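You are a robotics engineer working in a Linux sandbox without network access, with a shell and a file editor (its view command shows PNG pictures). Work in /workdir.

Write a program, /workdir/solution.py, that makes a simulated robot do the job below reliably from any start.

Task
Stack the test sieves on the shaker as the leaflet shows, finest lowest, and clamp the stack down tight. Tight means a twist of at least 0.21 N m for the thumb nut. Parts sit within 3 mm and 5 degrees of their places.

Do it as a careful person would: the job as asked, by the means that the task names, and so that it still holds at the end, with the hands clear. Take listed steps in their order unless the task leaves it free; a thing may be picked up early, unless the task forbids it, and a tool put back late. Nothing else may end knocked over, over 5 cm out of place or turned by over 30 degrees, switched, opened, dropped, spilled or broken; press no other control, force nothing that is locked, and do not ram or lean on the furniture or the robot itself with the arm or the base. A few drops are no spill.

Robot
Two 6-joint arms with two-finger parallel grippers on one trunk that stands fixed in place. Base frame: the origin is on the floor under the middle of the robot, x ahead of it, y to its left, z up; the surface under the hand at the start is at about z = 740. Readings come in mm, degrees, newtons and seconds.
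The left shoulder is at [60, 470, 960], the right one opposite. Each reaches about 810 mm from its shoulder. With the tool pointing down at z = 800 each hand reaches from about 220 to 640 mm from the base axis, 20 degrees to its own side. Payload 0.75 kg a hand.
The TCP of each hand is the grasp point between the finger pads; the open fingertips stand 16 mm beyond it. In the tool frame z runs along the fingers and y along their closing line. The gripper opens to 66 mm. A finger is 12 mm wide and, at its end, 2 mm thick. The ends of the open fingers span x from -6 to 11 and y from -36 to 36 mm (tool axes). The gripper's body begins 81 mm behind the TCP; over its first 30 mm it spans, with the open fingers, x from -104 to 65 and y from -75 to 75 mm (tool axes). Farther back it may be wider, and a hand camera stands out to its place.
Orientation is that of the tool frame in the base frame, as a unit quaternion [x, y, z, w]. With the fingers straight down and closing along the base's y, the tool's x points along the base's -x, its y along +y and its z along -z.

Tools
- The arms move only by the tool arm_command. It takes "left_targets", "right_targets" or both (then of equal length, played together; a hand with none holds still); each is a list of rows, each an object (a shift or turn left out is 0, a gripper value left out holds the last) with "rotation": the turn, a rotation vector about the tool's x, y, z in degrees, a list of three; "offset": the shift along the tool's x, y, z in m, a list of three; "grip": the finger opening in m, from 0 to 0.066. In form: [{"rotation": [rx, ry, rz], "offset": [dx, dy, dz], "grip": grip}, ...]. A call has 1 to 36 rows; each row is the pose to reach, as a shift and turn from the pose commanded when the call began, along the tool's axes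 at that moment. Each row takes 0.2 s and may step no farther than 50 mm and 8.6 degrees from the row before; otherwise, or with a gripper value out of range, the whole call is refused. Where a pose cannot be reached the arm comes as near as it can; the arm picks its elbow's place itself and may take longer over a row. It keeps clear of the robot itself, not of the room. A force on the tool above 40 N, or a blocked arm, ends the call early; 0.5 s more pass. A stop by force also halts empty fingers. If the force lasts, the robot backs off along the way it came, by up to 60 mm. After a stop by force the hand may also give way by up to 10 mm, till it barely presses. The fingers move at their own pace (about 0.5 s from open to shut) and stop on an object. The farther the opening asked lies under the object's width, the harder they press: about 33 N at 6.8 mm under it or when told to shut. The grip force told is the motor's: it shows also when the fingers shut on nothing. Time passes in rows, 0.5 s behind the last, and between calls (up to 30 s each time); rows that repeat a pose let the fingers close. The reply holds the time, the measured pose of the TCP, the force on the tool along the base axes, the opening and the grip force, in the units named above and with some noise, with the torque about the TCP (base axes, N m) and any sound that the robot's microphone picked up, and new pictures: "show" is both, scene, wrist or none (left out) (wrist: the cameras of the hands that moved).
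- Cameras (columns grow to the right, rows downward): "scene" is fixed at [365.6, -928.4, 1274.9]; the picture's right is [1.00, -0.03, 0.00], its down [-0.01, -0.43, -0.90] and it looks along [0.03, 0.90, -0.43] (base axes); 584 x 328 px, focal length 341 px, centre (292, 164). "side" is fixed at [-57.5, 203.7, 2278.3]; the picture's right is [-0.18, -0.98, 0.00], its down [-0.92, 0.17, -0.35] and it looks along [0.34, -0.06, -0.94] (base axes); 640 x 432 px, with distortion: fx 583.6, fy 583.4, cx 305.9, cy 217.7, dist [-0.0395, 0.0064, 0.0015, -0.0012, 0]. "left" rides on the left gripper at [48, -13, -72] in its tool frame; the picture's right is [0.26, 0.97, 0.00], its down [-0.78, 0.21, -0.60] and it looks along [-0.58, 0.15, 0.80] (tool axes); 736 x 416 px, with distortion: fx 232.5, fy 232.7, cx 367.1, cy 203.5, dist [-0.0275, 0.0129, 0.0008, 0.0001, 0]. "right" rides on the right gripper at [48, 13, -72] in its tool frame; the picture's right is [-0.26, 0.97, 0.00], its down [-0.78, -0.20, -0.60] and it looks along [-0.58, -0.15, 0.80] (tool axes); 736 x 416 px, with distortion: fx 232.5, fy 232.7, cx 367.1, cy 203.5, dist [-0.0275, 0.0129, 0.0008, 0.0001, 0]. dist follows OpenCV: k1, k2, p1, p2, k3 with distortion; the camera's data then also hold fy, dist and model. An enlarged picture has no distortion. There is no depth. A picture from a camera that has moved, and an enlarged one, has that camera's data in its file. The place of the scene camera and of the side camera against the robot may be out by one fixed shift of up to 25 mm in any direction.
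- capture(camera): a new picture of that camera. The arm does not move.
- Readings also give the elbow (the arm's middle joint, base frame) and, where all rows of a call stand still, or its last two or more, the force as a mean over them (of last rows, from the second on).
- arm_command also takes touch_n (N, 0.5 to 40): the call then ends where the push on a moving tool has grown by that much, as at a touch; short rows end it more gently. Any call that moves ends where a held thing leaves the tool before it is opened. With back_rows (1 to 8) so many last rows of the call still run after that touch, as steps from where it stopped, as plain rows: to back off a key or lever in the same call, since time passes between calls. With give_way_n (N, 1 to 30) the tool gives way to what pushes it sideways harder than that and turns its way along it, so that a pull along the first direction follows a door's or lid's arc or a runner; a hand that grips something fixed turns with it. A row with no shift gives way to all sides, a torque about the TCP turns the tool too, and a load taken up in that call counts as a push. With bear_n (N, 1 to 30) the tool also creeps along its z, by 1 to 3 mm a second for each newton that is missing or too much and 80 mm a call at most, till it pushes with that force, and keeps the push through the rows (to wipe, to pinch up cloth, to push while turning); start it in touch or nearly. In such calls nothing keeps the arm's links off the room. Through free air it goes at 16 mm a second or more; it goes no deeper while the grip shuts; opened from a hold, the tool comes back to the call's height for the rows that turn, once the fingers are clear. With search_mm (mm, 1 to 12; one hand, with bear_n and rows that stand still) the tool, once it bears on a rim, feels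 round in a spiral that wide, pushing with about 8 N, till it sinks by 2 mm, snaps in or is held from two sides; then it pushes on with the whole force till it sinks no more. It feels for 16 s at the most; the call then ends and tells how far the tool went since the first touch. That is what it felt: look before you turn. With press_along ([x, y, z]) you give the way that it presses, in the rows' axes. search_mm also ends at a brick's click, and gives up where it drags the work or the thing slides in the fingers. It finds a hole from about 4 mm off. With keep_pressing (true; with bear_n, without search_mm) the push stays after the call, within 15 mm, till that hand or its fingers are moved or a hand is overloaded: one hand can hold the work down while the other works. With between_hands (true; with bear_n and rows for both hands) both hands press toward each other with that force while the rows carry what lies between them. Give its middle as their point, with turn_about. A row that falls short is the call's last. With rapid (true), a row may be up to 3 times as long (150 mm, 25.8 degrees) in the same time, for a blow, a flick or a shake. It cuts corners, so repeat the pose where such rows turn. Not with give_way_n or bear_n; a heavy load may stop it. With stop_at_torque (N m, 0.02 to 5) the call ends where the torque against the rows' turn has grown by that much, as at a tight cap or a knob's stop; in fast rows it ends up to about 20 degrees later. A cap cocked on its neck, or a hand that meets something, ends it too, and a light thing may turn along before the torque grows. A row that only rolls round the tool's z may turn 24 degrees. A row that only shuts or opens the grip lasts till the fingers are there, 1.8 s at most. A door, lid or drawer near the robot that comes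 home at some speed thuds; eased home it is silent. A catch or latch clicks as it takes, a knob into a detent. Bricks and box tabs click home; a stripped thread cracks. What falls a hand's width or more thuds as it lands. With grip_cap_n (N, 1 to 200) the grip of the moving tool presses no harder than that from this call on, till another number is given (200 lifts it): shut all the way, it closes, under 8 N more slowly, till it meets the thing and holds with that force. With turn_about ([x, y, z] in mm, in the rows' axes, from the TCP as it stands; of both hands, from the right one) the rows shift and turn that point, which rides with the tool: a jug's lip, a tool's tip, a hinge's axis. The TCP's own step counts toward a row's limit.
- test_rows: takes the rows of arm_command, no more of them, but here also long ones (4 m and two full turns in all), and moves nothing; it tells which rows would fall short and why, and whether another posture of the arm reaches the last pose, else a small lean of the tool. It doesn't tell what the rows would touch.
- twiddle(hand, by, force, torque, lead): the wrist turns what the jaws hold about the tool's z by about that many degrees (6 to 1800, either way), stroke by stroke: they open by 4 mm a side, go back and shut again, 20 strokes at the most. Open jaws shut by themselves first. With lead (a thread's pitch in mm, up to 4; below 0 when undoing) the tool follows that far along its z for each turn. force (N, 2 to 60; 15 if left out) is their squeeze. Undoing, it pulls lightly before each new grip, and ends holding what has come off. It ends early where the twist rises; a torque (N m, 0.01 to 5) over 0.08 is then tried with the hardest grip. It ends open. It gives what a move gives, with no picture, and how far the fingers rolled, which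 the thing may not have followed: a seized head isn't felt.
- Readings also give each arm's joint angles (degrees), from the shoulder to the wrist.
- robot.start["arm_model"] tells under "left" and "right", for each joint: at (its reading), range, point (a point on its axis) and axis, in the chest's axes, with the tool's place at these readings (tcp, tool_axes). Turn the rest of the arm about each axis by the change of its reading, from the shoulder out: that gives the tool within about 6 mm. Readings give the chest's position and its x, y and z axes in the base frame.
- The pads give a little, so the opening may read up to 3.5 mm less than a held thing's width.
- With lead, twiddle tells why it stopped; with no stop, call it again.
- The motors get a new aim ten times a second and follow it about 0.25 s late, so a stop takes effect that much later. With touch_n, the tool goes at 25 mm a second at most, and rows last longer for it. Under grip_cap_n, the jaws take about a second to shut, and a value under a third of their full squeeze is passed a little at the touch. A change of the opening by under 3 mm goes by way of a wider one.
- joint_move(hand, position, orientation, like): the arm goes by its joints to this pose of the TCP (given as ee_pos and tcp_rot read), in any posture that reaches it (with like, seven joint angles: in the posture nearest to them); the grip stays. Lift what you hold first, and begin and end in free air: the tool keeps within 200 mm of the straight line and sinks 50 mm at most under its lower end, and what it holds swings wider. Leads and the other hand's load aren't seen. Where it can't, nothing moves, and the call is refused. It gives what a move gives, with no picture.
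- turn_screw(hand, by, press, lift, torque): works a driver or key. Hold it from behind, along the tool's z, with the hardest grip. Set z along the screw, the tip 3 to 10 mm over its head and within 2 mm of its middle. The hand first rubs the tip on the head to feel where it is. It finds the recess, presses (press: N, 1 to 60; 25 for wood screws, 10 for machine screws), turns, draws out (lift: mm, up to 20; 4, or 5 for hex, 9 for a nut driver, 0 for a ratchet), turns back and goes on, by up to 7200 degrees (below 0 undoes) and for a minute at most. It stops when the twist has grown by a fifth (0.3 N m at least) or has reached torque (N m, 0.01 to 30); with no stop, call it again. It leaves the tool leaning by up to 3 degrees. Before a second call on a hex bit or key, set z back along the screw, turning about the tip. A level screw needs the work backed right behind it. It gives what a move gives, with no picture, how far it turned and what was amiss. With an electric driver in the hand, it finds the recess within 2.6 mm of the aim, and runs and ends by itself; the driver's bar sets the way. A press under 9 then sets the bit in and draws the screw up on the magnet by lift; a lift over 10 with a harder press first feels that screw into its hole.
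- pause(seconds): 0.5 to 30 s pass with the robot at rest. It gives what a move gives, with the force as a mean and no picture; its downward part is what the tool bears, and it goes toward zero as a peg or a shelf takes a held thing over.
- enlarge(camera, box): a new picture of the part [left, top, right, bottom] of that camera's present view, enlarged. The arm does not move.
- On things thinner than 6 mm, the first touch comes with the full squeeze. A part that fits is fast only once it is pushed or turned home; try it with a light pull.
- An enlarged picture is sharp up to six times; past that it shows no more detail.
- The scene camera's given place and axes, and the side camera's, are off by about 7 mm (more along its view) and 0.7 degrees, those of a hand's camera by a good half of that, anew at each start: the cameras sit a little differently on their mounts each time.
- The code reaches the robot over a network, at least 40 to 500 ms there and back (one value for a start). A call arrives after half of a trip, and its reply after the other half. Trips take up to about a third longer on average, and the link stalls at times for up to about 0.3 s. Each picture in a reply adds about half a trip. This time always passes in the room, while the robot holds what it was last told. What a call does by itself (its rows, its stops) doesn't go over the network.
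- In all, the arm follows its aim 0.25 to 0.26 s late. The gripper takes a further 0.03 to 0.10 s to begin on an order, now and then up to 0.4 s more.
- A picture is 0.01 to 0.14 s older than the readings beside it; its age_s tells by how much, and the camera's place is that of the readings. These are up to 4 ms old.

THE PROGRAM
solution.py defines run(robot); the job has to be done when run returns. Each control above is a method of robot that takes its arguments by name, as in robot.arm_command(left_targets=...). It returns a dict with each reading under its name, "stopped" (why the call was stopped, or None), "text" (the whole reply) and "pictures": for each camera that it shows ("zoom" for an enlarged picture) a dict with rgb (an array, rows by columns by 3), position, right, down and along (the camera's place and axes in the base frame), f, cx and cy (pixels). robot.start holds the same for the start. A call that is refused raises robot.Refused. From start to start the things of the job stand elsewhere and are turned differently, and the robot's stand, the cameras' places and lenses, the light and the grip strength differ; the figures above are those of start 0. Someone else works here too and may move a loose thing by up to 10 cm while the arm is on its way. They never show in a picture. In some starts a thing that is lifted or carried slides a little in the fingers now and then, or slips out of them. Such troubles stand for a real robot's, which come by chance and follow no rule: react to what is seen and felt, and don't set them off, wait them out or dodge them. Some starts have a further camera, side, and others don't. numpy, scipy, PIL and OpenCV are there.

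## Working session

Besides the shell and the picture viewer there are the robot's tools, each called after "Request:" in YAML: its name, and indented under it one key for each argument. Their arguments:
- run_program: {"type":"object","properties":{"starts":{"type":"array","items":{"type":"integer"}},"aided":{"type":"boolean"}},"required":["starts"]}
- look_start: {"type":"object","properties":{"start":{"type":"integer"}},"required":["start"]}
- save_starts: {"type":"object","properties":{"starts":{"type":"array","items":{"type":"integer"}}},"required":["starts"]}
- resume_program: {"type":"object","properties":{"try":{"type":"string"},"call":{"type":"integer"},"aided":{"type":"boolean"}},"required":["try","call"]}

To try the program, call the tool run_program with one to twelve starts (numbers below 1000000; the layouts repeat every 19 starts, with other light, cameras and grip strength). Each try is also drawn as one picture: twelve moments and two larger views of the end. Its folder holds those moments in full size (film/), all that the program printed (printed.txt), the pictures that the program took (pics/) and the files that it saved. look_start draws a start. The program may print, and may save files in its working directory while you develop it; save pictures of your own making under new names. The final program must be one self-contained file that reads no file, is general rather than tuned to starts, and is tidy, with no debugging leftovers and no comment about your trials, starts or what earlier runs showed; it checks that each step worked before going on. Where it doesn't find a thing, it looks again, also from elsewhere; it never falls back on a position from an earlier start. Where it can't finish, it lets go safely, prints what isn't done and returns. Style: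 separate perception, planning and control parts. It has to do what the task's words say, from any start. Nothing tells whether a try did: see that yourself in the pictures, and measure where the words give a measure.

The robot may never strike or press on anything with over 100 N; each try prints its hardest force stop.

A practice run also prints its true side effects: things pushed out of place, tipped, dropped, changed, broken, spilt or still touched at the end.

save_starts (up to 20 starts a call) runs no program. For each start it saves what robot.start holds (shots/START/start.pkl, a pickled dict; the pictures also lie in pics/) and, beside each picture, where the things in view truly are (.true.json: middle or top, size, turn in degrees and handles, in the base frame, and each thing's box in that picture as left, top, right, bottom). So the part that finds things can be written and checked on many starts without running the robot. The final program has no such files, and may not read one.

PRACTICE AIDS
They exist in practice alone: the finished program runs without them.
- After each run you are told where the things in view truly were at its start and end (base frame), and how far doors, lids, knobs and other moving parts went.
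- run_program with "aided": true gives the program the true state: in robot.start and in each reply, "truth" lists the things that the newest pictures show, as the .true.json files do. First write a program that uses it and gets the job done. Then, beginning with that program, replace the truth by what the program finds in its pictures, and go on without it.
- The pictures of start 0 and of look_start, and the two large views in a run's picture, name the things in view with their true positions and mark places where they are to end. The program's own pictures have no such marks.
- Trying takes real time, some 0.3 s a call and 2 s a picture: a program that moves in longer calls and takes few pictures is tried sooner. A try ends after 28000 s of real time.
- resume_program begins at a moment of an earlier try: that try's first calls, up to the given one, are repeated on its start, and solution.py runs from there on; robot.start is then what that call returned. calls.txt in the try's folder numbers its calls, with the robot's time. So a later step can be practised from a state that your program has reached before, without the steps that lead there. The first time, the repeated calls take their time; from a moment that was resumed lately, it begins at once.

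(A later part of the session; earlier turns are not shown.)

Request:
run_program:
  starts: [114,115,116,117,118,119,120,121,122,123]

```text
start 114: the program ran to its end; ended at 1157 s after 702 calls; force stops 0; side effects: none; picture: runs/045_start114/film.png
truly, at the start (base frame, mm): catch pan middle [408.0, 396.0, 752.0], turned 129.0 degrees; test sieve middle [492.0, -106.0, 752.0], turned -23.0 degrees; test sieve middle [334.0, 263.0, 752.0], turned -137.0 degrees; test sieve middle [561.0, -237.0, 752.0], turned 145.0 degrees; test sieve middle [585.0, 254.0, 752.0], turned -15.0 degrees; test sieve middle [380.0, -232.0, 752.0], turned 4.0 degrees; test sieve middle [461.0, 272.0, 752.0], turned -30.0 degrees; test sieve middle [341.0, 77.0, 752.0], turned -62.0 degrees; sieve cover middle [550.0, 438.0, 753.0], turned 21.0 degrees; clamp yoke middle [444.0, -385.0, 747.0], turned 144.0 degrees; thumb nut middle [621.0, 72.0, 749.0], turned -150.0 degrees; thumb nut middle [302.0, -266.0, 749.0], turned -118.0 degrees
truly, at the end (base frame, mm): catch pan middle [491.0, 90.0, 798.0], turned 24.0 degrees; test sieve middle [491.0, 90.0, 816.0], turned -89.0 degrees; test sieve middle [490.0, 89.0, 834.0], turned 90.0 degrees; test sieve middle [490.0, 90.0, 852.0], turned 90.0 degrees; test sieve middle [490.0, 90.0, 870.0], turned 89.0 degrees; test sieve middle [489.0, 91.0, 887.0], turned 90.0 degrees; test sieve middle [490.0, 91.0, 905.0], turned 91.0 degrees; test sieve middle [490.0, 91.0, 923.0], turned -90.0 degrees; sieve cover middle [490.0, 91.0, 943.0], turned 6.0 degrees; clamp yoke middle [490.0, 89.0, 965.0], turned -90.0 degrees; thumb nut middle [490.0, 168.0, 981.0], turned -95.0 degrees; thumb nut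 middle [490.0, 12.0, 981.0], turned 172.0 degrees
The sieves are stacked and clamped.

start 115: the program ran to its end; ended at 1228 s after 717 calls; force stops 0; side effects: none; picture: runs/045_start115/film.png
truly, at the start (base frame, mm): catch pan middle [561.0, 424.0, 752.0], turned -82.0 degrees; test sieve middle [433.0, -159.0, 752.0], turned -3.0 degrees; test sieve middle [402.0, 238.0, 752.0], turned -73.0 degrees; test sieve middle [536.0, -298.0, 752.0], turned -116.0 degrees; test sieve middle [589.0, 242.0, 752.0], turned 178.0 degrees; test sieve middle [331.0, -304.0, 752.0], turned -87.0 degrees; test sieve middle [419.0, 382.0, 752.0], turned 171.0 degrees; test sieve middle [639.0, -103.0, 752.0], turned 55.0 degrees; sieve cover middle [459.0, 537.0, 753.0], turned 42.0 degrees; clamp yoke middle [464.0, -491.0, 747.0], turned -19.0 degrees; thumb nut middle [372.0, -10.0, 749.0], turned -112.0 degrees; thumb nut middle [348.0, 107.0, 749.0], turned -180.0 degrees
truly, at the end (base frame, mm): catch pan middle [490.0, 40.0, 798.0], turned -155.0 degrees; test sieve middle [489.0, 40.0, 816.0], turned -89.0 degrees; test sieve middle [489.0, 39.0, 834.0], turned 91.0 degrees; test sieve middle [489.0, 40.0, 852.0], turned -90.0 degrees; test sieve middle [489.0, 39.0, 870.0], turned 89.0 degrees; test sieve middle [489.0, 40.0, 887.0], turned 90.0 degrees; test sieve middle [489.0, 39.0, 905.0], turned -90.0 degrees; test sieve middle [489.0, 40.0, 923.0], turned 90.0 degrees; sieve cover middle [489.0, 40.0, 943.0], turned -90.0 degrees; clamp yoke middle [489.0, 40.0, 965.0], turned 90.0 degrees; thumb nut middle [490.0, -38.0, 981.0], turned -115.0 degrees; thumb nut middle [490.0, 118.0, 981.0], turned 154.0 degrees
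The sieves are stacked and clamped.

start 116: the program ran to its end; ended at 1292 s after 665 calls; force stops 0; side effects: none; picture: runs/045_start116/film.png
truly, at the start (base frame, mm): catch pan middle [529.0, 548.0, 752.0], turned -15.0 degrees; test sieve middle [345.0, 2.0, 752.0], turned -102.0 degrees; test sieve middle [447.0, 427.0, 752.0], turned 150.0 degrees; test sieve middle [556.0, -125.0, 752.0], turned -99.0 degrees; test sieve middle [589.0, 408.0, 752.0], turned 153.0 degrees; test sieve middle [352.0, -109.0, 752.0], turned -99.0 degrees; test sieve middle [404.0, 563.0, 752.0], turned 121.0 degrees; test sieve middle [463.0, -1.0, 752.0], turned 2.0 degrees; sieve cover middle [578.0, 681.0, 753.0], turned 101.0 degrees; clamp yoke middle [413.0, -274.0, 747.0], turned 69.0 degrees; thumb nut middle [315.0, 209.0, 749.0], turned 157.0 degrees; thumb nut middle [307.0, 305.0, 749.0], turned 69.0 degrees
truly, at the end (base frame, mm): catch pan middle [490.0, 190.0, 798.0], turned -106.0 degrees; test sieve middle [491.0, 190.0, 816.0], turned -89.0 degrees; test sieve middle [491.0, 190.0, 834.0], turned 90.0 degrees; test sieve middle [491.0, 189.0, 852.0], turned -89.0 degrees; test sieve middle [492.0, 189.0, 870.0], turned 93.0 degrees; test sieve middle [492.0, 190.0, 887.0], turned -92.0 degrees; test sieve middle [491.0, 190.0, 905.0], turned 91.0 degrees; test sieve middle [491.0, 191.0, 923.0], turned 91.0 degrees; sieve cover middle [491.0, 190.0, 943.0], turned 44.0 degrees; clamp yoke middle [490.0, 191.0, 965.0], turned 90.0 degrees; thumb nut middle [490.0, 112.0, 981.0], turned 67.0 degrees; thumb nut middle [490.0, 268.0, 981.0], turned 49.0 degrees
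The sieves are stacked and clamped.

start 117: the program ran to its end; ended at 1316 s after 839 calls; force stops 0; side effects: none; picture: runs/045_start117/film.png
truly, at the start (base frame, mm): catch pan middle [501.0, 372.0, 752.0], turned 35.0 degrees; test sieve middle [379.0, -148.0, 752.0], turned 30.0 degrees; test sieve middle [349.0, 175.0, 752.0], turned 37.0 degrees; test sieve middle [698.0, -174.0, 752.0], turned -161.0 degrees; test sieve middle [607.0, 190.0, 752.0], turned -119.0 degrees; test sieve middle [413.0, -315.0, 752.0], turned -46.0 degrees; test sieve middle [340.0, 414.0, 752.0], turned -72.0 degrees; test sieve middle [536.0, -167.0, 752.0], turned 149.0 degrees; sieve cover middle [462.0, 505.0, 753.0], turned 129.0 degrees; clamp yoke middle [588.0, -385.0, 747.0], turned 24.0 degrees; thumb nut middle [331.0, -47.0, 749.0], turned 71.0 degrees; thumb nut middle [354.0, 50.0, 749.0], turned 173.0 degrees
truly, at the end (base frame, mm): catch pan middle [491.0, 40.0, 798.0], turned -84.0 degrees; test sieve middle [491.0, 40.0, 816.0], turned -89.0 degrees; test sieve middle [491.0, 40.0, 834.0], turned 90.0 degrees; test sieve middle [490.0, 40.0, 852.0], turned 90.0 degrees; test sieve middle [489.0, 40.0, 870.0], turned -92.0 degrees; test sieve middle [489.0, 40.0, 887.0], turned -90.0 degrees; test sieve middle [489.0, 41.0, 905.0], turned 87.0 degrees; test sieve middle [490.0, 41.0, 923.0], turned 90.0 degrees; sieve cover middle [490.0, 40.0, 943.0], turned 39.0 degrees; clamp yoke middle [490.0, 40.0, 965.0], turned 90.0 degrees; thumb nut middle [490.0, -38.0, 981.0], turned 65.0 degrees; thumb nut middle [490.0, 118.0, 981.0], turned 169.0 degrees
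The sieves are stacked and clamped.

start 118: the program ran to its end; ended at 996 s after 606 calls; force stops 0; side effects: none; picture: runs/045_start118/film.png
truly, at the start (base frame, mm): catch pan middle [573.0, 352.0, 752.0], turned 81.0 degrees; test sieve middle [291.0, 99.0, 752.0], turned -125.0 degrees; test sieve middle [343.0, 441.0, 752.0], turned 53.0 degrees; test sieve middle [373.0, -80.0, 752.0], turned 95.0 degrees; test sieve middle [585.0, 241.0, 752.0], turned -23.0 degrees; test sieve middle [445.0, -310.0, 752.0], turned 90.0 degrees; test sieve middle [445.0, 251.0, 752.0], turned -116.0 degrees; test sieve middle [636.0, -135.0, 752.0], turned -128.0 degrees; sieve cover middle [528.0, 486.0, 753.0], turned 72.0 degrees; clamp yoke middle [423.0, -468.0, 747.0], turned 35.0 degrees; thumb nut middle [322.0, 194.0, 749.0], turned -132.0 degrees; thumb nut middle [482.0, -158.0, 749.0], turned 89.0 degrees
truly, at the end (base frame, mm): catch pan middle [490.0, 40.0, 798.0], turned 172.0 degrees; test sieve middle [490.0, 40.0, 816.0], turned 90.0 degrees; test sieve middle [490.0, 40.0, 834.0], turned 90.0 degrees; test sieve middle [489.0, 40.0, 852.0], turned 89.0 degrees; test sieve middle [489.0, 40.0, 870.0], turned -89.0 degrees; test sieve middle [490.0, 40.0, 887.0], turned -88.0 degrees; test sieve middle [490.0, 40.0, 905.0], turned -87.0 degrees; test sieve middle [489.0, 40.0, 923.0], turned -92.0 degrees; sieve cover middle [489.0, 41.0, 943.0], turned -3.0 degrees; clamp yoke middle [490.0, 41.0, 965.0], turned 90.0 degrees; thumb nut middle [490.0, 118.0, 981.0], turned 175.0 degrees; thumb nut middle [490.0, -38.0, 981.0], turned 52.0 degrees
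The sieves are stacked and clamped.

start 119: the program ran to its end; ended at 1379 s after 761 calls; force stops 0; side effects: none; picture: runs/045_start119/film.png
truly, at the start (base frame, mm): catch pan middle [514.0, 487.0, 752.0], turned 2.0 degrees; test sieve middle [341.0, 112.0, 752.0], turned 70.0 degrees; test sieve middle [465.0, 353.0, 752.0], turned -162.0 degrees; test sieve middle [356.0, -337.0, 752.0], turned -61.0 degrees; test sieve middle [351.0, 299.0, 752.0], turned -160.0 degrees; test sieve middle [346.0, -157.0, 752.0], turned -78.0 degrees; test sieve middle [373.0, 520.0, 752.0], turned 130.0 degrees; test sieve middle [603.0, -6.0, 752.0], turned 171.0 degrees; sieve cover middle [574.0, 613.0, 753.0], turned 66.0 degrees; clamp yoke middle [545.0, -204.0, 747.0], turned -41.0 degrees; thumb nut middle [604.0, 296.0, 749.0], turned 76.0 degrees; thumb nut middle [397.0, -59.0, 749.0], turned 170.0 degrees
truly, at the end (base frame, mm): catch pan middle [489.0, 141.0, 798.0], turned -86.0 degrees; test sieve middle [489.0, 141.0, 816.0], turned 90.0 degrees; test sieve middle [489.0, 140.0, 834.0], turned 92.0 degrees; test sieve middle [489.0, 139.0, 852.0], turned -89.0 degrees; test sieve middle [489.0, 139.0, 870.0], turned -91.0 degrees; test sieve middle [488.0, 139.0, 887.0], turned -89.0 degrees; test sieve middle [489.0, 139.0, 905.0], turned 90.0 degrees; test sieve middle [489.0, 139.0, 923.0], turned -88.0 degrees; sieve cover middle [490.0, 139.0, 943.0], turned 8.0 degrees; clamp yoke middle [490.0, 140.0, 965.0], turned 90.0 degrees; thumb nut middle [490.0, 218.0, 981.0], turned 22.0 degrees; thumb nut middle [490.0, 62.0, 981.0], turned 161.0 degrees
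The sieves are stacked and clamped.

start 120: the program ran to its end; ended at 1103 s after 677 calls; force stops 0; side effects: none; picture: runs/045_start120/film.png
truly, at the start (base frame, mm): catch pan middle [578.0, 234.0, 752.0], turned -61.0 degrees; test sieve middle [412.0, -146.0, 752.0], turned -138.0 degrees; test sieve middle [447.0, 265.0, 752.0], turned -170.0 degrees; test sieve middle [584.0, -241.0, 752.0], turned -5.0 degrees; test sieve middle [332.0, 69.0, 752.0], turned -71.0 degrees; test sieve middle [374.0, -273.0, 752.0], turned -97.0 degrees; test sieve middle [340.0, 268.0, 752.0], turned -178.0 degrees; test sieve middle [629.0, -107.0, 752.0], turned 138.0 degrees; sieve cover middle [556.0, 516.0, 753.0], turned 57.0 degrees; clamp yoke middle [496.0, -358.0, 747.0], turned -4.0 degrees; thumb nut middle [602.0, 30.0, 749.0], turned -158.0 degrees; thumb nut middle [291.0, -52.0, 749.0], turned -120.0 degrees
truly, at the end (base frame, mm): catch pan middle [490.0, 39.0, 798.0], turned 59.0 degrees; test sieve middle [491.0, 39.0, 816.0], turned 92.0 degrees; test sieve middle [491.0, 39.0, 834.0], turned -90.0 degrees; test sieve middle [491.0, 39.0, 852.0], turned -89.0 degrees; test sieve middle [490.0, 40.0, 870.0], turned -91.0 degrees; test sieve middle [491.0, 40.0, 887.0], turned 90.0 degrees; test sieve middle [490.0, 39.0, 905.0], turned -88.0 degrees; test sieve middle [490.0, 39.0, 923.0], turned 88.0 degrees; sieve cover middle [489.0, 39.0, 943.0], turned 57.0 degrees; clamp yoke middle [490.0, 39.0, 965.0], turned 89.0 degrees; thumb nut middle [490.0, -38.0, 981.0], turned 158.0 degrees; thumb nut middle [490.0, 118.0, 981.0], turned -114.0 degrees
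The sieves are stacked and clamped.

start 121: the program ran to its end; ended at 1256 s after 687 calls; force stops 0; side effects: none; picture: runs/045_start121/film.png
truly, at the start (base frame, mm): catch pan middle [547.0, 415.0, 752.0], turned 109.0 degrees; test sieve middle [304.0, -15.0, 752.0], turned -114.0 degrees; test sieve middle [387.0, 238.0, 752.0], turned 159.0 degrees; test sieve middle [622.0, -201.0, 752.0], turned -137.0 degrees; test sieve middle [586.0, 271.0, 752.0], turned 30.0 degrees; test sieve middle [318.0, -232.0, 752.0], turned 5.0 degrees; test sieve middle [342.0, 499.0, 752.0], turned -119.0 degrees; test sieve middle [617.0, -76.0, 752.0], turned 106.0 degrees; sieve cover middle [513.0, 531.0, 753.0], turned 80.0 degrees; clamp yoke middle [447.0, -384.0, 747.0], turned -16.0 degrees; thumb nut middle [419.0, -62.0, 749.0], turned 155.0 degrees; thumb nut middle [399.0, -210.0, 749.0], turned -137.0 degrees
truly, at the end (base frame, mm): catch pan middle [490.0, 90.0, 798.0], turned 19.0 degrees; test sieve middle [490.0, 90.0, 816.0], turned 91.0 degrees; test sieve middle [490.0, 90.0, 834.0], turned -91.0 degrees; test sieve middle [490.0, 90.0, 852.0], turned -90.0 degrees; test sieve middle [490.0, 90.0, 870.0], turned 88.0 degrees; test sieve middle [490.0, 91.0, 887.0], turned 91.0 degrees; test sieve middle [491.0, 90.0, 905.0], turned 91.0 degrees; test sieve middle [491.0, 91.0, 923.0], turned 93.0 degrees; sieve cover middle [490.0, 91.0, 943.0], turned 20.0 degrees; clamp yoke middle [489.0, 89.0, 965.0], turned 90.0 degrees; thumb nut middle [490.0, 168.0, 981.0], turned 177.0 degrees; thumb nut middle [490.0, 12.0, 981.0], turned 156.0 degrees
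The sieves are stacked and clamped.

start 122: the program ran to its end; ended at 1108 s after 668 calls; force stops 0; side effects: none; picture: runs/045_start122/film.png
truly, at the start (base frame, mm): catch pan middle [411.0, 390.0, 752.0], turned 22.0 degrees; test sieve middle [418.0, -134.0, 752.0], turned 87.0 degrees; test sieve middle [329.0, 213.0, 752.0], turned 1.0 degrees; test sieve middle [584.0, -280.0, 752.0], turned -99.0 degrees; test sieve middle [484.0, 263.0, 752.0], turned 71.0 degrees; test sieve middle [318.0, -268.0, 752.0], turned -178.0 degrees; test sieve middle [337.0, 82.0, 752.0], turned 104.0 degrees; test sieve middle [564.0, -158.0, 752.0], turned -69.0 degrees; sieve cover middle [561.0, 401.0, 753.0], turned 13.0 degrees; clamp yoke middle [395.0, -382.0, 747.0], turned 22.0 degrees; thumb nut middle [362.0, -54.0, 749.0], turned 23.0 degrees; thumb nut middle [308.0, -188.0, 749.0], turned 132.0 degrees
truly, at the end (base frame, mm): catch pan middle [489.0, 40.0, 798.0], turned 112.0 degrees; test sieve middle [489.0, 39.0, 816.0], turned 87.0 degrees; test sieve middle [489.0, 39.0, 834.0], turned 90.0 degrees; test sieve middle [490.0, 39.0, 852.0], turned -92.0 degrees; test sieve middle [490.0, 39.0, 870.0], turned 89.0 degrees; test sieve middle [490.0, 39.0, 887.0], turned 92.0 degrees; test sieve middle [490.0, 39.0, 905.0], turned 89.0 degrees; test sieve middle [490.0, 40.0, 923.0], turned -93.0 degrees; sieve cover middle [490.0, 41.0, 943.0], turned 27.0 degrees; clamp yoke middle [490.0, 39.0, 965.0], turned 89.0 degrees; thumb nut middle [490.0, 118.0, 981.0], turned -23.0 degrees; thumb nut middle [490.0, -38.0, 981.0], turned 48.0 degrees
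The sieves are stacked and clamped.

start 123: the program ran to its end; ended at 1262 s after 766 calls; force stops 0; side effects: none; picture: runs/045_start123/film.png
truly, at the start (base frame, mm): catch pan middle [490.0, 422.0, 752.0], turned 13.0 degrees; test sieve middle [412.0, -94.0, 752.0], turned -10.0 degrees; test sieve middle [334.0, 219.0, 752.0], turned 173.0 degrees; test sieve middle [513.0, -415.0, 752.0], turned -51.0 degrees; test sieve middle [520.0, 300.0, 752.0], turned 34.0 degrees; test sieve middle [630.0, -256.0, 752.0], turned -102.0 degrees; test sieve middle [359.0, 406.0, 752.0], turned -151.0 degrees; test sieve middle [597.0, -88.0, 752.0], turned -9.0 degrees; sieve cover middle [535.0, 568.0, 753.0], turned 93.0 degrees; clamp yoke middle [340.0, -369.0, 747.0], turned 65.0 degrees; thumb nut middle [340.0, 14.0, 749.0], turned -59.0 degrees; thumb nut middle [311.0, 134.0, 749.0], turned -84.0 degrees
truly, at the end (base frame, mm): catch pan middle [489.0, 90.0, 798.0], turned -62.0 degrees; test sieve middle [489.0, 91.0, 816.0], turned 91.0 degrees; test sieve middle [489.0, 90.0, 834.0], turned -91.0 degrees; test sieve middle [489.0, 90.0, 852.0], turned 91.0 degrees; test sieve middle [488.0, 90.0, 870.0], turned -88.0 degrees; test sieve middle [489.0, 90.0, 887.0], turned 89.0 degrees; test sieve middle [489.0, 91.0, 905.0], turned 89.0 degrees; test sieve middle [489.0, 91.0, 923.0], turned 91.0 degrees; sieve cover middle [489.0, 91.0, 943.0], turned 33.0 degrees; clamp yoke middle [490.0, 90.0, 965.0], turned 91.0 degrees; thumb nut middle [490.0, 12.0, 981.0], turned -111.0 degrees; thumb nut middle [490.0, 168.0, 981.0], turned -77.0 degrees
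The sieves are stacked and clamped.
```

```bash
cd /workdir && cp -r src src_v45 && cd runs && for s in 114 115 116 117 118 119 120 121 122 123; do echo "== $s"; grep -E "DRIFT|FALLEN|TROUBLE|REFUSED|FEEL|END|Error|TWIST|LOWER.*False" 045_start$s/log.txt | cut -c1-130; grep MISTURN 045_start$s/log.txt | awk '{printf "%s:%s%s/%s ",substr($4,1,3),($5=="True"?"":"?"),$6,$8} END{print ""}'; done
```

```text
== 114
[418 601s]  DRIFT 0.8 [0.37 0.72]
[445 639s]   FEEL [-0.9   0.04 -3.71]
[567 886s]  TWIST 0.51
[699 1151s]  TWIST 0.47000000000000003
[702 1157s] END cpu 126
pur:1.5/1 blu:1.5/1 gre:1.5/1 yel:-3.5/1 yel:-1.0/1 ora:0.5/1 red:1.0/1 bla:-33.0/1 bla:0.0/1 
== 115
[238 354s]  LOWER orange False
[248 362s]  LOWER orange False
[263 377s]  LOWER orange False
[375 528s] TROUBLE Trouble('the cover is not where it was')
[461 665s]  DRIFT 1.7 [-1.57  0.67]
[486 708s]   FEEL [-2.6  -0.37 -4.63]
[602 955s]  TWIST 0.45999999999999996
[714 1221s]  TWIST 0.55
[717 1228s] END cpu 121
pur:1.5/1 blu:-4.5/1 blu:?0.0/3 gre:-1.0/1 yel:-2.5/1 ora:3.7/1 ora:0.5/1 red:-0.5/1 bla:0.0/1 
== 116
[161 274s] TROUBLE Trouble('the yellow is not where it was')
[396 659s]   FEEL [ -2.35   2.7  -25.74]
[405 682s]  DRIFT 0.2 [0.14 0.09]
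[530 981s]  TWIST 0.49
[662 1284s]  TWIST 0.45999999999999996
[665 1291s] END cpu 113
pur:0.5/1 blu:-0.5/1 gre:1.1/1 yel:2.6/1 ora:-2.5/1 red:1.0/1 bla:1.0/1 
== 117
[65 106s]  LOWER pan False
[79 117s]  LOWER pan False
[115 153s] TROUBLE Trouble('the purple is not where it was')
[144 195s]  LOWER purple False
[482 664s]  DRIFT 0.9 [-0.79  0.52]
[651 985s]  TWIST 0.28
[683 1023s]  TWIST 0.31
[809 1274s]  TWIST 0.30000000000000004
[836 1310s]  TWIST 0.42000000000000004
[839 1316s] END cpu 129
pur:0.0/1 blu:0.5/1 gre:-0.1/1 yel:-2.0/1 ora:-0.5/1 red:-2.0/1 bla:-6.0/1 bla:1.0/1 
== 118
[187 262s] TROUBLE Trouble('the orange does not reach its place as it lies in the fingers')
[364 491s]  DRIFT 1.6 [-1.51  0.54]
[491 752s]  TWIST 0.44999999999999996
[603 990s]  TWIST 0.47000000000000003
[606 996s] END cpu 106
pur:-0.5/1 blu:0.5/1 gre:0.5/1 yel:1.5/1 ora:2.0/1 red:2.5/1 bla:-2.0/1 
== 119
[410 660s]  DRIFT 2.3 [-2.3   0.44]
[501 791s]  DRIFT 1.4 [-0.64 -1.21]
[631 1079s]  TWIST 0.5
[758 1372s]  TWIST 0.51
[761 1378s] END cpu 136
pur:0.5/1 blu:2.5/1 gre:2.5/1 yel:0.5/1 ora:1.5/1 red:-19.3/1 red:0.5/1 bla:2.1/1 
== 120
[76 120s] TROUBLE Trouble('the blue is not where it was')
[414 593s]  DRIFT 0.8 [-0.78 -0.18]
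[553 853s]  TWIST 0.48000000000000004
[674 1096s]  TWIST 0.47
[677 1102s] END cpu 117
pur:1.4/1 blu:0.5/1 gre:1.0/1 yel:-0.5/1 ora:0.5/1 red:2.5/1 bla:-2.0/1 
== 121
[341 541s] TROUBLE Trouble('the yoke does not sit in its place')
[344 554s]  FALLEN yoke [489.54  92.96 965.14] tilt 2 0.63
[385 623s]  DRIFT 0.7 [-0.09  0.64]
[544 944s]  TWIST 0.41000000000000003
[684 1249s]  TWIST 0.41000000000000003
[687 1256s] END cpu 120
pur:0.6/1 blu:-1.5/1 gre:-0.0/1 yel:-2.5/1 ora:1.5/1 red:-0.5/1 bla:3.0/1 
== 122
[97 154s]  LOWER blue False
[346 474s] TROUBLE Stopped('the right arm stopped: stopped in row 11 (right hand): the held thing left the tool; the commanded pos
[352 485s]  FALLEN yoke [ 358.13 -278.83  747.01] tilt 0 0.63
[413 574s]  DRIFT 0.9 [0.03 0.86]
[540 830s]  TWIST 0.45999999999999996
[573 880s]   FEEL [-1.11  1.08 -4.3 ]
[665 1102s]  TWIST 0.49
[668 1108s] END cpu 121
pur:-0.9/1 blu:?0.0/3 gre:-0.9/1 yel:-3.5/1 yel:-1.5/1 ora:1.5/1 red:-0.5/1 bla:-3.0/1 
== 123
[43 67s]  LOWER pan False
[136 202s] TROUBLE Trouble('the yellow is not where it was')
[437 621s] TROUBLE Trouble('the yoke does not sit in its place')
[440 634s]  FALLEN yoke [489.09  89.11 964.22] tilt 1 0.63
[475 692s]  DRIFT 1.1 [-0.89  0.59]
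[631 989s]  TWIST 0.42000000000000004
[763 1256s]  TWIST 0.53
[766 1262s] END cpu 130
pur:0.5/1 blu:-0.5/1 gre:1.0/1 yel:-8.5/1 yel:1.5/1 ora:-4.5/1 ora:-0.5/1 red:-1.5/1 bla:2.0/1 
```

Request:
run_program:
  starts: [124,125,126,127,128,129,130,131,132]

```text
start 124: the program ran to its end; ended at 1343 s after 820 calls; force stops 0; side effects: none; picture: runs/046_start124/film.png
truly, at the start (base frame, mm): catch pan middle [644.0, 410.0, 752.0], turned 136.0 degrees; test sieve middle [450.0, -28.0, 752.0], turned 115.0 degrees; test sieve middle [409.0, 328.0, 752.0], turned -160.0 degrees; test sieve middle [703.0, -299.0, 752.0], turned 156.0 degrees; test sieve middle [523.0, 417.0, 752.0], turned -179.0 degrees; test sieve middle [421.0, -162.0, 752.0], turned -101.0 degrees; test sieve middle [480.0, 529.0, 752.0], turned -164.0 degrees; test sieve middle [607.0, -106.0, 752.0], turned -157.0 degrees; sieve cover middle [635.0, 580.0, 753.0], turned 161.0 degrees; clamp yoke middle [519.0, -386.0, 747.0], turned -23.0 degrees; thumb nut middle [480.0, 171.0, 749.0], turned -104.0 degrees; thumb nut middle [437.0, 110.0, 749.0], turned 9.0 degrees
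truly, at the end (base frame, mm): catch pan middle [589.0, 141.0, 798.0], turned 92.0 degrees; test sieve middle [590.0, 140.0, 816.0], turned 89.0 degrees; test sieve middle [590.0, 140.0, 834.0], turned -91.0 degrees; test sieve middle [590.0, 140.0, 852.0], turned -91.0 degrees; test sieve middle [590.0, 141.0, 870.0], turned 92.0 degrees; test sieve middle [590.0, 140.0, 887.0], turned -87.0 degrees; test sieve middle [589.0, 140.0, 905.0], turned 90.0 degrees; test sieve middle [589.0, 140.0, 923.0], turned -89.0 degrees; sieve cover middle [589.0, 140.0, 943.0], turned 116.0 degrees; clamp yoke middle [590.0, 139.0, 965.0], turned -90.0 degrees; thumb nut middle [590.0, 218.0, 981.0], turned -155.0 degrees; thumb nut middle [590.0, 62.0, 981.0], turned -35.0 degrees
The sieves are stacked and clamped.

start 125: the program ran to its end; ended at 1323 s after 777 calls; force stops 0; side effects: none; picture: runs/046_start125/film.png
truly, at the start (base frame, mm): catch pan middle [442.0, 242.0, 752.0], turned 120.0 degrees; test sieve middle [335.0, 20.0, 752.0], turned 120.0 degrees; test sieve middle [316.0, 144.0, 752.0], turned -70.0 degrees; test sieve middle [591.0, -203.0, 752.0], turned -89.0 degrees; test sieve middle [567.0, 234.0, 752.0], turned -133.0 degrees; test sieve middle [471.0, -447.0, 752.0], turned 137.0 degrees; test sieve middle [336.0, 383.0, 752.0], turned 161.0 degrees; test sieve middle [338.0, -166.0, 752.0], turned 126.0 degrees; sieve cover middle [462.0, 436.0, 753.0], turned 137.0 degrees; clamp yoke middle [412.0, -351.0, 747.0], turned 7.0 degrees; thumb nut middle [644.0, 54.0, 749.0], turned -15.0 degrees; thumb nut middle [545.0, -115.0, 749.0], turned 131.0 degrees
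truly, at the end (base frame, mm): catch pan middle [490.0, 39.0, 798.0], turned -105.0 degrees; test sieve middle [490.0, 39.0, 816.0], turned -90.0 degrees; test sieve middle [490.0, 39.0, 834.0], turned 89.0 degrees; test sieve middle [489.0, 39.0, 852.0], turned -89.0 degrees; test sieve middle [489.0, 39.0, 870.0], turned -90.0 degrees; test sieve middle [489.0, 40.0, 887.0], turned -90.0 degrees; test sieve middle [490.0, 40.0, 905.0], turned -91.0 degrees; test sieve middle [490.0, 40.0, 923.0], turned 91.0 degrees; sieve cover middle [491.0, 40.0, 943.0], turned 33.0 degrees; clamp yoke middle [491.0, 40.0, 965.0], turned 90.0 degrees; thumb nut middle [490.0, 118.0, 981.0], turned -28.0 degrees; thumb nut middle [490.0, -38.0, 981.0], turned 78.0 degrees
The sieves are stacked and clamped.

start 126: the program ran to its end; ended at 1311 s after 707 calls; force stops 0; side effects: none; picture: runs/046_start126/film.png
truly, at the start (base frame, mm): catch pan middle [474.0, 327.0, 752.0], turned 108.0 degrees; test sieve middle [436.0, -224.0, 752.0], turned -72.0 degrees; test sieve middle [330.0, 105.0, 752.0], turned 155.0 degrees; test sieve middle [666.0, -180.0, 752.0], turned -46.0 degrees; test sieve middle [485.0, 206.0, 752.0], turned 44.0 degrees; test sieve middle [322.0, -303.0, 752.0], turned -12.0 degrees; test sieve middle [353.0, 386.0, 752.0], turned 78.0 degrees; test sieve middle [536.0, -105.0, 752.0], turned 73.0 degrees; sieve cover middle [449.0, 504.0, 753.0], turned 156.0 degrees; clamp yoke middle [465.0, -448.0, 747.0], turned 125.0 degrees; thumb nut middle [594.0, 59.0, 749.0], turned -164.0 degrees; thumb nut middle [406.0, -129.0, 749.0], turned 145.0 degrees
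truly, at the end (base frame, mm): catch pan middle [491.0, 40.0, 798.0], turned -147.0 degrees; test sieve middle [491.0, 39.0, 816.0], turned 91.0 degrees; test sieve middle [492.0, 40.0, 834.0], turned -92.0 degrees; test sieve middle [491.0, 40.0, 852.0], turned -87.0 degrees; test sieve middle [490.0, 40.0, 870.0], turned 90.0 degrees; test sieve middle [490.0, 39.0, 887.0], turned -89.0 degrees; test sieve middle [490.0, 40.0, 905.0], turned 153.0 degrees; test sieve middle [490.0, 40.0, 923.0], turned 90.0 degrees; sieve cover middle [490.0, 40.0, 943.0], turned 61.0 degrees; clamp yoke middle [490.0, 40.0, 965.0], turned -90.0 degrees; thumb nut middle [490.0, 118.0, 981.0], turned -117.0 degrees; thumb nut middle [490.0, -38.0, 981.0], turned 76.0 degrees
The sieves are stacked and clamped.

start 127: the program ran to its end; ended at 1461 s after 737 calls; force stops 0; side effects: none; picture: runs/046_start127/film.png
truly, at the start (base frame, mm): catch pan middle [552.0, 404.0, 752.0], turned 80.0 degrees; test sieve middle [420.0, -133.0, 752.0], turned -69.0 degrees; test sieve middle [381.0, 109.0, 752.0], turned -68.0 degrees; test sieve middle [626.0, -301.0, 752.0], turned 4.0 degrees; test sieve middle [626.0, 210.0, 752.0], turned 103.0 degrees; test sieve middle [465.0, -261.0, 752.0], turned -82.0 degrees; test sieve middle [354.0, 283.0, 752.0], turned 7.0 degrees; test sieve middle [720.0, -169.0, 752.0], turned -128.0 degrees; sieve cover middle [416.0, 455.0, 753.0], turned 93.0 degrees; clamp yoke middle [391.0, -442.0, 747.0], turned -97.0 degrees; thumb nut middle [527.0, 292.0, 749.0], turned 180.0 degrees; thumb nut middle [362.0, -47.0, 749.0], turned -100.0 degrees
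truly, at the end (base frame, mm): catch pan middle [540.0, 40.0, 798.0], turned -11.0 degrees; test sieve middle [540.0, 39.0, 816.0], turned -91.0 degrees; test sieve middle [540.0, 39.0, 834.0], turned -8.0 degrees; test sieve middle [539.0, 38.0, 852.0], turned 88.0 degrees; test sieve middle [539.0, 38.0, 870.0], turned 87.0 degrees; test sieve middle [540.0, 38.0, 887.0], turned -91.0 degrees; test sieve middle [540.0, 38.0, 905.0], turned -90.0 degrees; test sieve middle [540.0, 38.0, 923.0], turned -92.0 degrees; sieve cover middle [540.0, 38.0, 943.0], turned 94.0 degrees; clamp yoke middle [539.0, 39.0, 965.0], turned 90.0 degrees; thumb nut middle [540.0, 118.0, 981.0], turned 170.0 degrees; thumb nut middle [540.0, -38.0, 981.0], turned -92.0 degrees
The sieves are stacked and clamped.

start 128: the program ran to its end; ended at 1257 s after 677 calls; force stops 0; side effects: none; picture: runs/046_start128/film.png
truly, at the start (base frame, mm): catch pan middle [480.0, 534.0, 752.0], turned 91.0 degrees; test sieve middle [444.0, -18.0, 752.0], turned -98.0 degrees; test sieve middle [375.0, 203.0, 752.0], turned 171.0 degrees; test sieve middle [614.0, -85.0, 752.0], turned -81.0 degrees; test sieve middle [602.0, 431.0, 752.0], turned -158.0 degrees; test sieve middle [486.0, -149.0, 752.0], turned 125.0 degrees; test sieve middle [368.0, 539.0, 752.0], turned 21.0 degrees; test sieve middle [678.0, 84.0, 752.0], turned -11.0 degrees; sieve cover middle [596.0, 640.0, 753.0], turned 30.0 degrees; clamp yoke middle [464.0, -265.0, 747.0], turned 13.0 degrees; thumb nut middle [408.0, 90.0, 749.0], turned 112.0 degrees; thumb nut middle [443.0, 347.0, 749.0], turned -160.0 degrees
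truly, at the end (base frame, mm): catch pan middle [541.0, 190.0, 798.0], turned 1.0 degrees; test sieve middle [541.0, 190.0, 816.0], turned -91.0 degrees; test sieve middle [541.0, 191.0, 834.0], turned 90.0 degrees; test sieve middle [541.0, 191.0, 852.0], turned -88.0 degrees; test sieve middle [542.0, 191.0, 870.0], turned 92.0 degrees; test sieve middle [541.0, 191.0, 887.0], turned 92.0 degrees; test sieve middle [542.0, 191.0, 905.0], turned -92.0 degrees; test sieve middle [541.0, 190.0, 923.0], turned 91.0 degrees; sieve cover middle [541.0, 190.0, 943.0], turned -30.0 degrees; clamp yoke middle [541.0, 190.0, 965.0], turned 90.0 degrees; thumb nut middle [540.0, 112.0, 981.0], turned 58.0 degrees; thumb nut middle [540.0, 268.0, 981.0], turned 177.0 degrees
The sieves are stacked and clamped.

start 129: the program ran to its end; ended at 1192 s after 703 calls; force stops 0; side effects: none; picture: runs/046_start129/film.png
truly, at the start (base frame, mm): catch pan middle [598.0, 448.0, 752.0], turned -92.0 degrees; test sieve middle [382.0, 156.0, 752.0], turned 10.0 degrees; test sieve middle [391.0, 22.0, 752.0], turned -29.0 degrees; test sieve middle [458.0, -104.0, 752.0], turned -110.0 degrees; test sieve middle [666.0, 270.0, 752.0], turned -115.0 degrees; test sieve middle [387.0, -219.0, 752.0], turned 165.0 degrees; test sieve middle [449.0, 394.0, 752.0], turned -96.0 degrees; test sieve middle [644.0, -52.0, 752.0], turned 83.0 degrees; sieve cover middle [432.0, 520.0, 753.0], turned 168.0 degrees; clamp yoke middle [559.0, -302.0, 747.0], turned -179.0 degrees; thumb nut middle [351.0, 280.0, 749.0], turned -171.0 degrees; thumb nut middle [531.0, 289.0, 749.0], turned 178.0 degrees
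truly, at the end (base frame, mm): catch pan middle [540.0, 91.0, 798.0], turned -1.0 degrees; test sieve middle [540.0, 91.0, 816.0], turned 88.0 degrees; test sieve middle [540.0, 90.0, 834.0], turned 88.0 degrees; test sieve middle [539.0, 90.0, 852.0], turned -89.0 degrees; test sieve middle [540.0, 90.0, 870.0], turned -89.0 degrees; test sieve middle [540.0, 91.0, 887.0], turned -90.0 degrees; test sieve middle [539.0, 91.0, 905.0], turned 89.0 degrees; test sieve middle [539.0, 91.0, 923.0], turned 93.0 degrees; sieve cover middle [540.0, 91.0, 943.0], turned 47.0 degrees; clamp yoke middle [540.0, 90.0, 965.0], turned -90.0 degrees; thumb nut middle [540.0, 12.0, 981.0], turned 92.0 degrees; thumb nut middle [540.0, 168.0, 981.0], turned 123.0 degrees
The sieves are stacked and clamped.

start 130: the program ran to its end; ended at 1147 s after 668 calls; force stops 0; side effects: none; picture: runs/046_start130/film.png
truly, at the start (base frame, mm): catch pan middle [526.0, 218.0, 752.0], turned -141.0 degrees; test sieve middle [425.0, -151.0, 752.0], turned -128.0 degrees; test sieve middle [351.0, 199.0, 752.0], turned 80.0 degrees; test sieve middle [488.0, -268.0, 752.0], turned -101.0 degrees; test sieve middle [543.0, 466.0, 752.0], turned 17.0 degrees; test sieve middle [367.0, -290.0, 752.0], turned -83.0 degrees; test sieve middle [329.0, 399.0, 752.0], turned 20.0 degrees; test sieve middle [654.0, -149.0, 752.0], turned 140.0 degrees; sieve cover middle [436.0, 445.0, 753.0], turned 1.0 degrees; clamp yoke middle [595.0, -366.0, 747.0], turned 97.0 degrees; thumb nut middle [328.0, 71.0, 749.0], turned -153.0 degrees; thumb nut middle [333.0, 11.0, 749.0], turned -30.0 degrees
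truly, at the end (base frame, mm): catch pan middle [490.0, 40.0, 798.0], turned -36.0 degrees; test sieve middle [490.0, 40.0, 816.0], turned -89.0 degrees; test sieve middle [490.0, 40.0, 834.0], turned -92.0 degrees; test sieve middle [491.0, 40.0, 852.0], turned 87.0 degrees; test sieve middle [491.0, 39.0, 870.0], turned 92.0 degrees; test sieve middle [490.0, 39.0, 887.0], turned 91.0 degrees; test sieve middle [490.0, 40.0, 905.0], turned 90.0 degrees; test sieve middle [489.0, 40.0, 923.0], turned 87.0 degrees; sieve cover middle [489.0, 41.0, 943.0], turned -74.0 degrees; clamp yoke middle [490.0, 40.0, 965.0], turned 90.0 degrees; thumb nut middle [490.0, 118.0, 981.0], turned -148.0 degrees; thumb nut middle [490.0, -38.0, 981.0], turned -99.0 degrees
The sieves are stacked and clamped.

start 131: the program ran to its end; ended at 1657 s after 833 calls; force stops 0; side effects: none; picture: runs/046_start131/film.png
truly, at the start (base frame, mm): catch pan middle [628.0, 411.0, 752.0], turned 117.0 degrees; test sieve middle [462.0, -100.0, 752.0], turned 54.0 degrees; test sieve middle [432.0, 264.0, 752.0], turned 132.0 degrees; test sieve middle [616.0, -191.0, 752.0], turned 90.0 degrees; test sieve middle [586.0, 294.0, 752.0], turned 159.0 degrees; test sieve middle [447.0, -246.0, 752.0], turned -62.0 degrees; test sieve middle [485.0, 427.0, 752.0], turned 9.0 degrees; test sieve middle [667.0, -60.0, 752.0], turned -151.0 degrees; sieve cover middle [555.0, 577.0, 753.0], turned -109.0 degrees; clamp yoke middle [573.0, -353.0, 747.0], turned -171.0 degrees; thumb nut middle [429.0, 165.0, 749.0], turned 20.0 degrees; thumb nut middle [666.0, 78.0, 749.0], turned -79.0 degrees
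truly, at the end (base frame, mm): catch pan middle [540.0, 91.0, 798.0], turned 59.0 degrees; test sieve middle [540.0, 90.0, 816.0], turned 91.0 degrees; test sieve middle [541.0, 90.0, 834.0], turned -91.0 degrees; test sieve middle [541.0, 90.0, 852.0], turned -91.0 degrees; test sieve middle [540.0, 90.0, 870.0], turned -91.0 degrees; test sieve middle [540.0, 91.0, 887.0], turned -91.0 degrees; test sieve middle [540.0, 91.0, 905.0], turned -88.0 degrees; test sieve middle [540.0, 91.0, 923.0], turned -89.0 degrees; sieve cover middle [541.0, 90.0, 943.0], turned -124.0 degrees; clamp yoke middle [540.0, 90.0, 965.0], turned -91.0 degrees; thumb nut middle [540.0, 168.0, 981.0], turned -36.0 degrees; thumb nut middle [540.0, 12.0, 981.0], turned -11.0 degrees
The sieves are stacked and clamped.

start 132: the program ran to its end; ended at 1209 s after 712 calls; force stops 0; side effects: none; picture: runs/046_start132/film.png
truly, at the start (base frame, mm): catch pan middle [477.0, 316.0, 752.0], turned -119.0 degrees; test sieve middle [393.0, -102.0, 752.0], turned 134.0 degrees; test sieve middle [394.0, 195.0, 752.0], turned -25.0 degrees; test sieve middle [638.0, -221.0, 752.0], turned 57.0 degrees; test sieve middle [629.0, 249.0, 752.0], turned -88.0 degrees; test sieve middle [481.0, -247.0, 752.0], turned -73.0 degrees; test sieve middle [362.0, 388.0, 752.0], turned 96.0 degrees; test sieve middle [517.0, -128.0, 752.0], turned 27.0 degrees; sieve cover middle [524.0, 487.0, 753.0], turned 44.0 degrees; clamp yoke middle [607.0, -403.0, 747.0], turned -179.0 degrees; thumb nut middle [420.0, 5.0, 749.0], turned -109.0 degrees; thumb nut middle [362.0, 41.0, 749.0], turned 159.0 degrees
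truly, at the end (base frame, mm): catch pan middle [539.0, 40.0, 798.0], turned 119.0 degrees; test sieve middle [540.0, 40.0, 816.0], turned 89.0 degrees; test sieve middle [540.0, 39.0, 834.0], turned -91.0 degrees; test sieve middle [540.0, 40.0, 852.0], turned 92.0 degrees; test sieve middle [539.0, 40.0, 870.0], turned -88.0 degrees; test sieve middle [540.0, 41.0, 887.0], turned -88.0 degrees; test sieve middle [540.0, 40.0, 905.0], turned -89.0 degrees; test sieve middle [540.0, 40.0, 923.0], turned 92.0 degrees; sieve cover middle [540.0, 39.0, 943.0], turned -61.0 degrees; clamp yoke middle [539.0, 40.0, 965.0], turned 90.0 degrees; thumb nut middle [540.0, -38.0, 981.0], turned -74.0 degrees; thumb nut middle [540.0, 118.0, 981.0], turned 103.0 degrees
The sieves are stacked and clamped.
```

```bash
cd /workdir; ls; wc -l src/*; ls runs | tail -25
```

```text
dev
pics
runs
shots
solution.py
src
src_v28
src_v33
src_v35
src_v39
src_v41
src_v42
src_v45
start0
tmp
   132 src/a_base.py
   283 src/b_models.py
   159 src/c_belief.py
   159 src/d_vision.py
   313 src/e_scene.py
   458 src/f_plan.py
   215 src/g_control.py
   621 src/h_job.py
  2340 total
044_start11
044_start12
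044_start14
044_start2
044_start36
044_start6
045_start114
045_start115
045_start116
045_start117
045_start118
045_start119
045_start120
045_start121
045_start122
045_start123
046_start124
046_start125
046_start126
046_start127
046_start128
046_start129
046_start130
046_start131
046_start132
```

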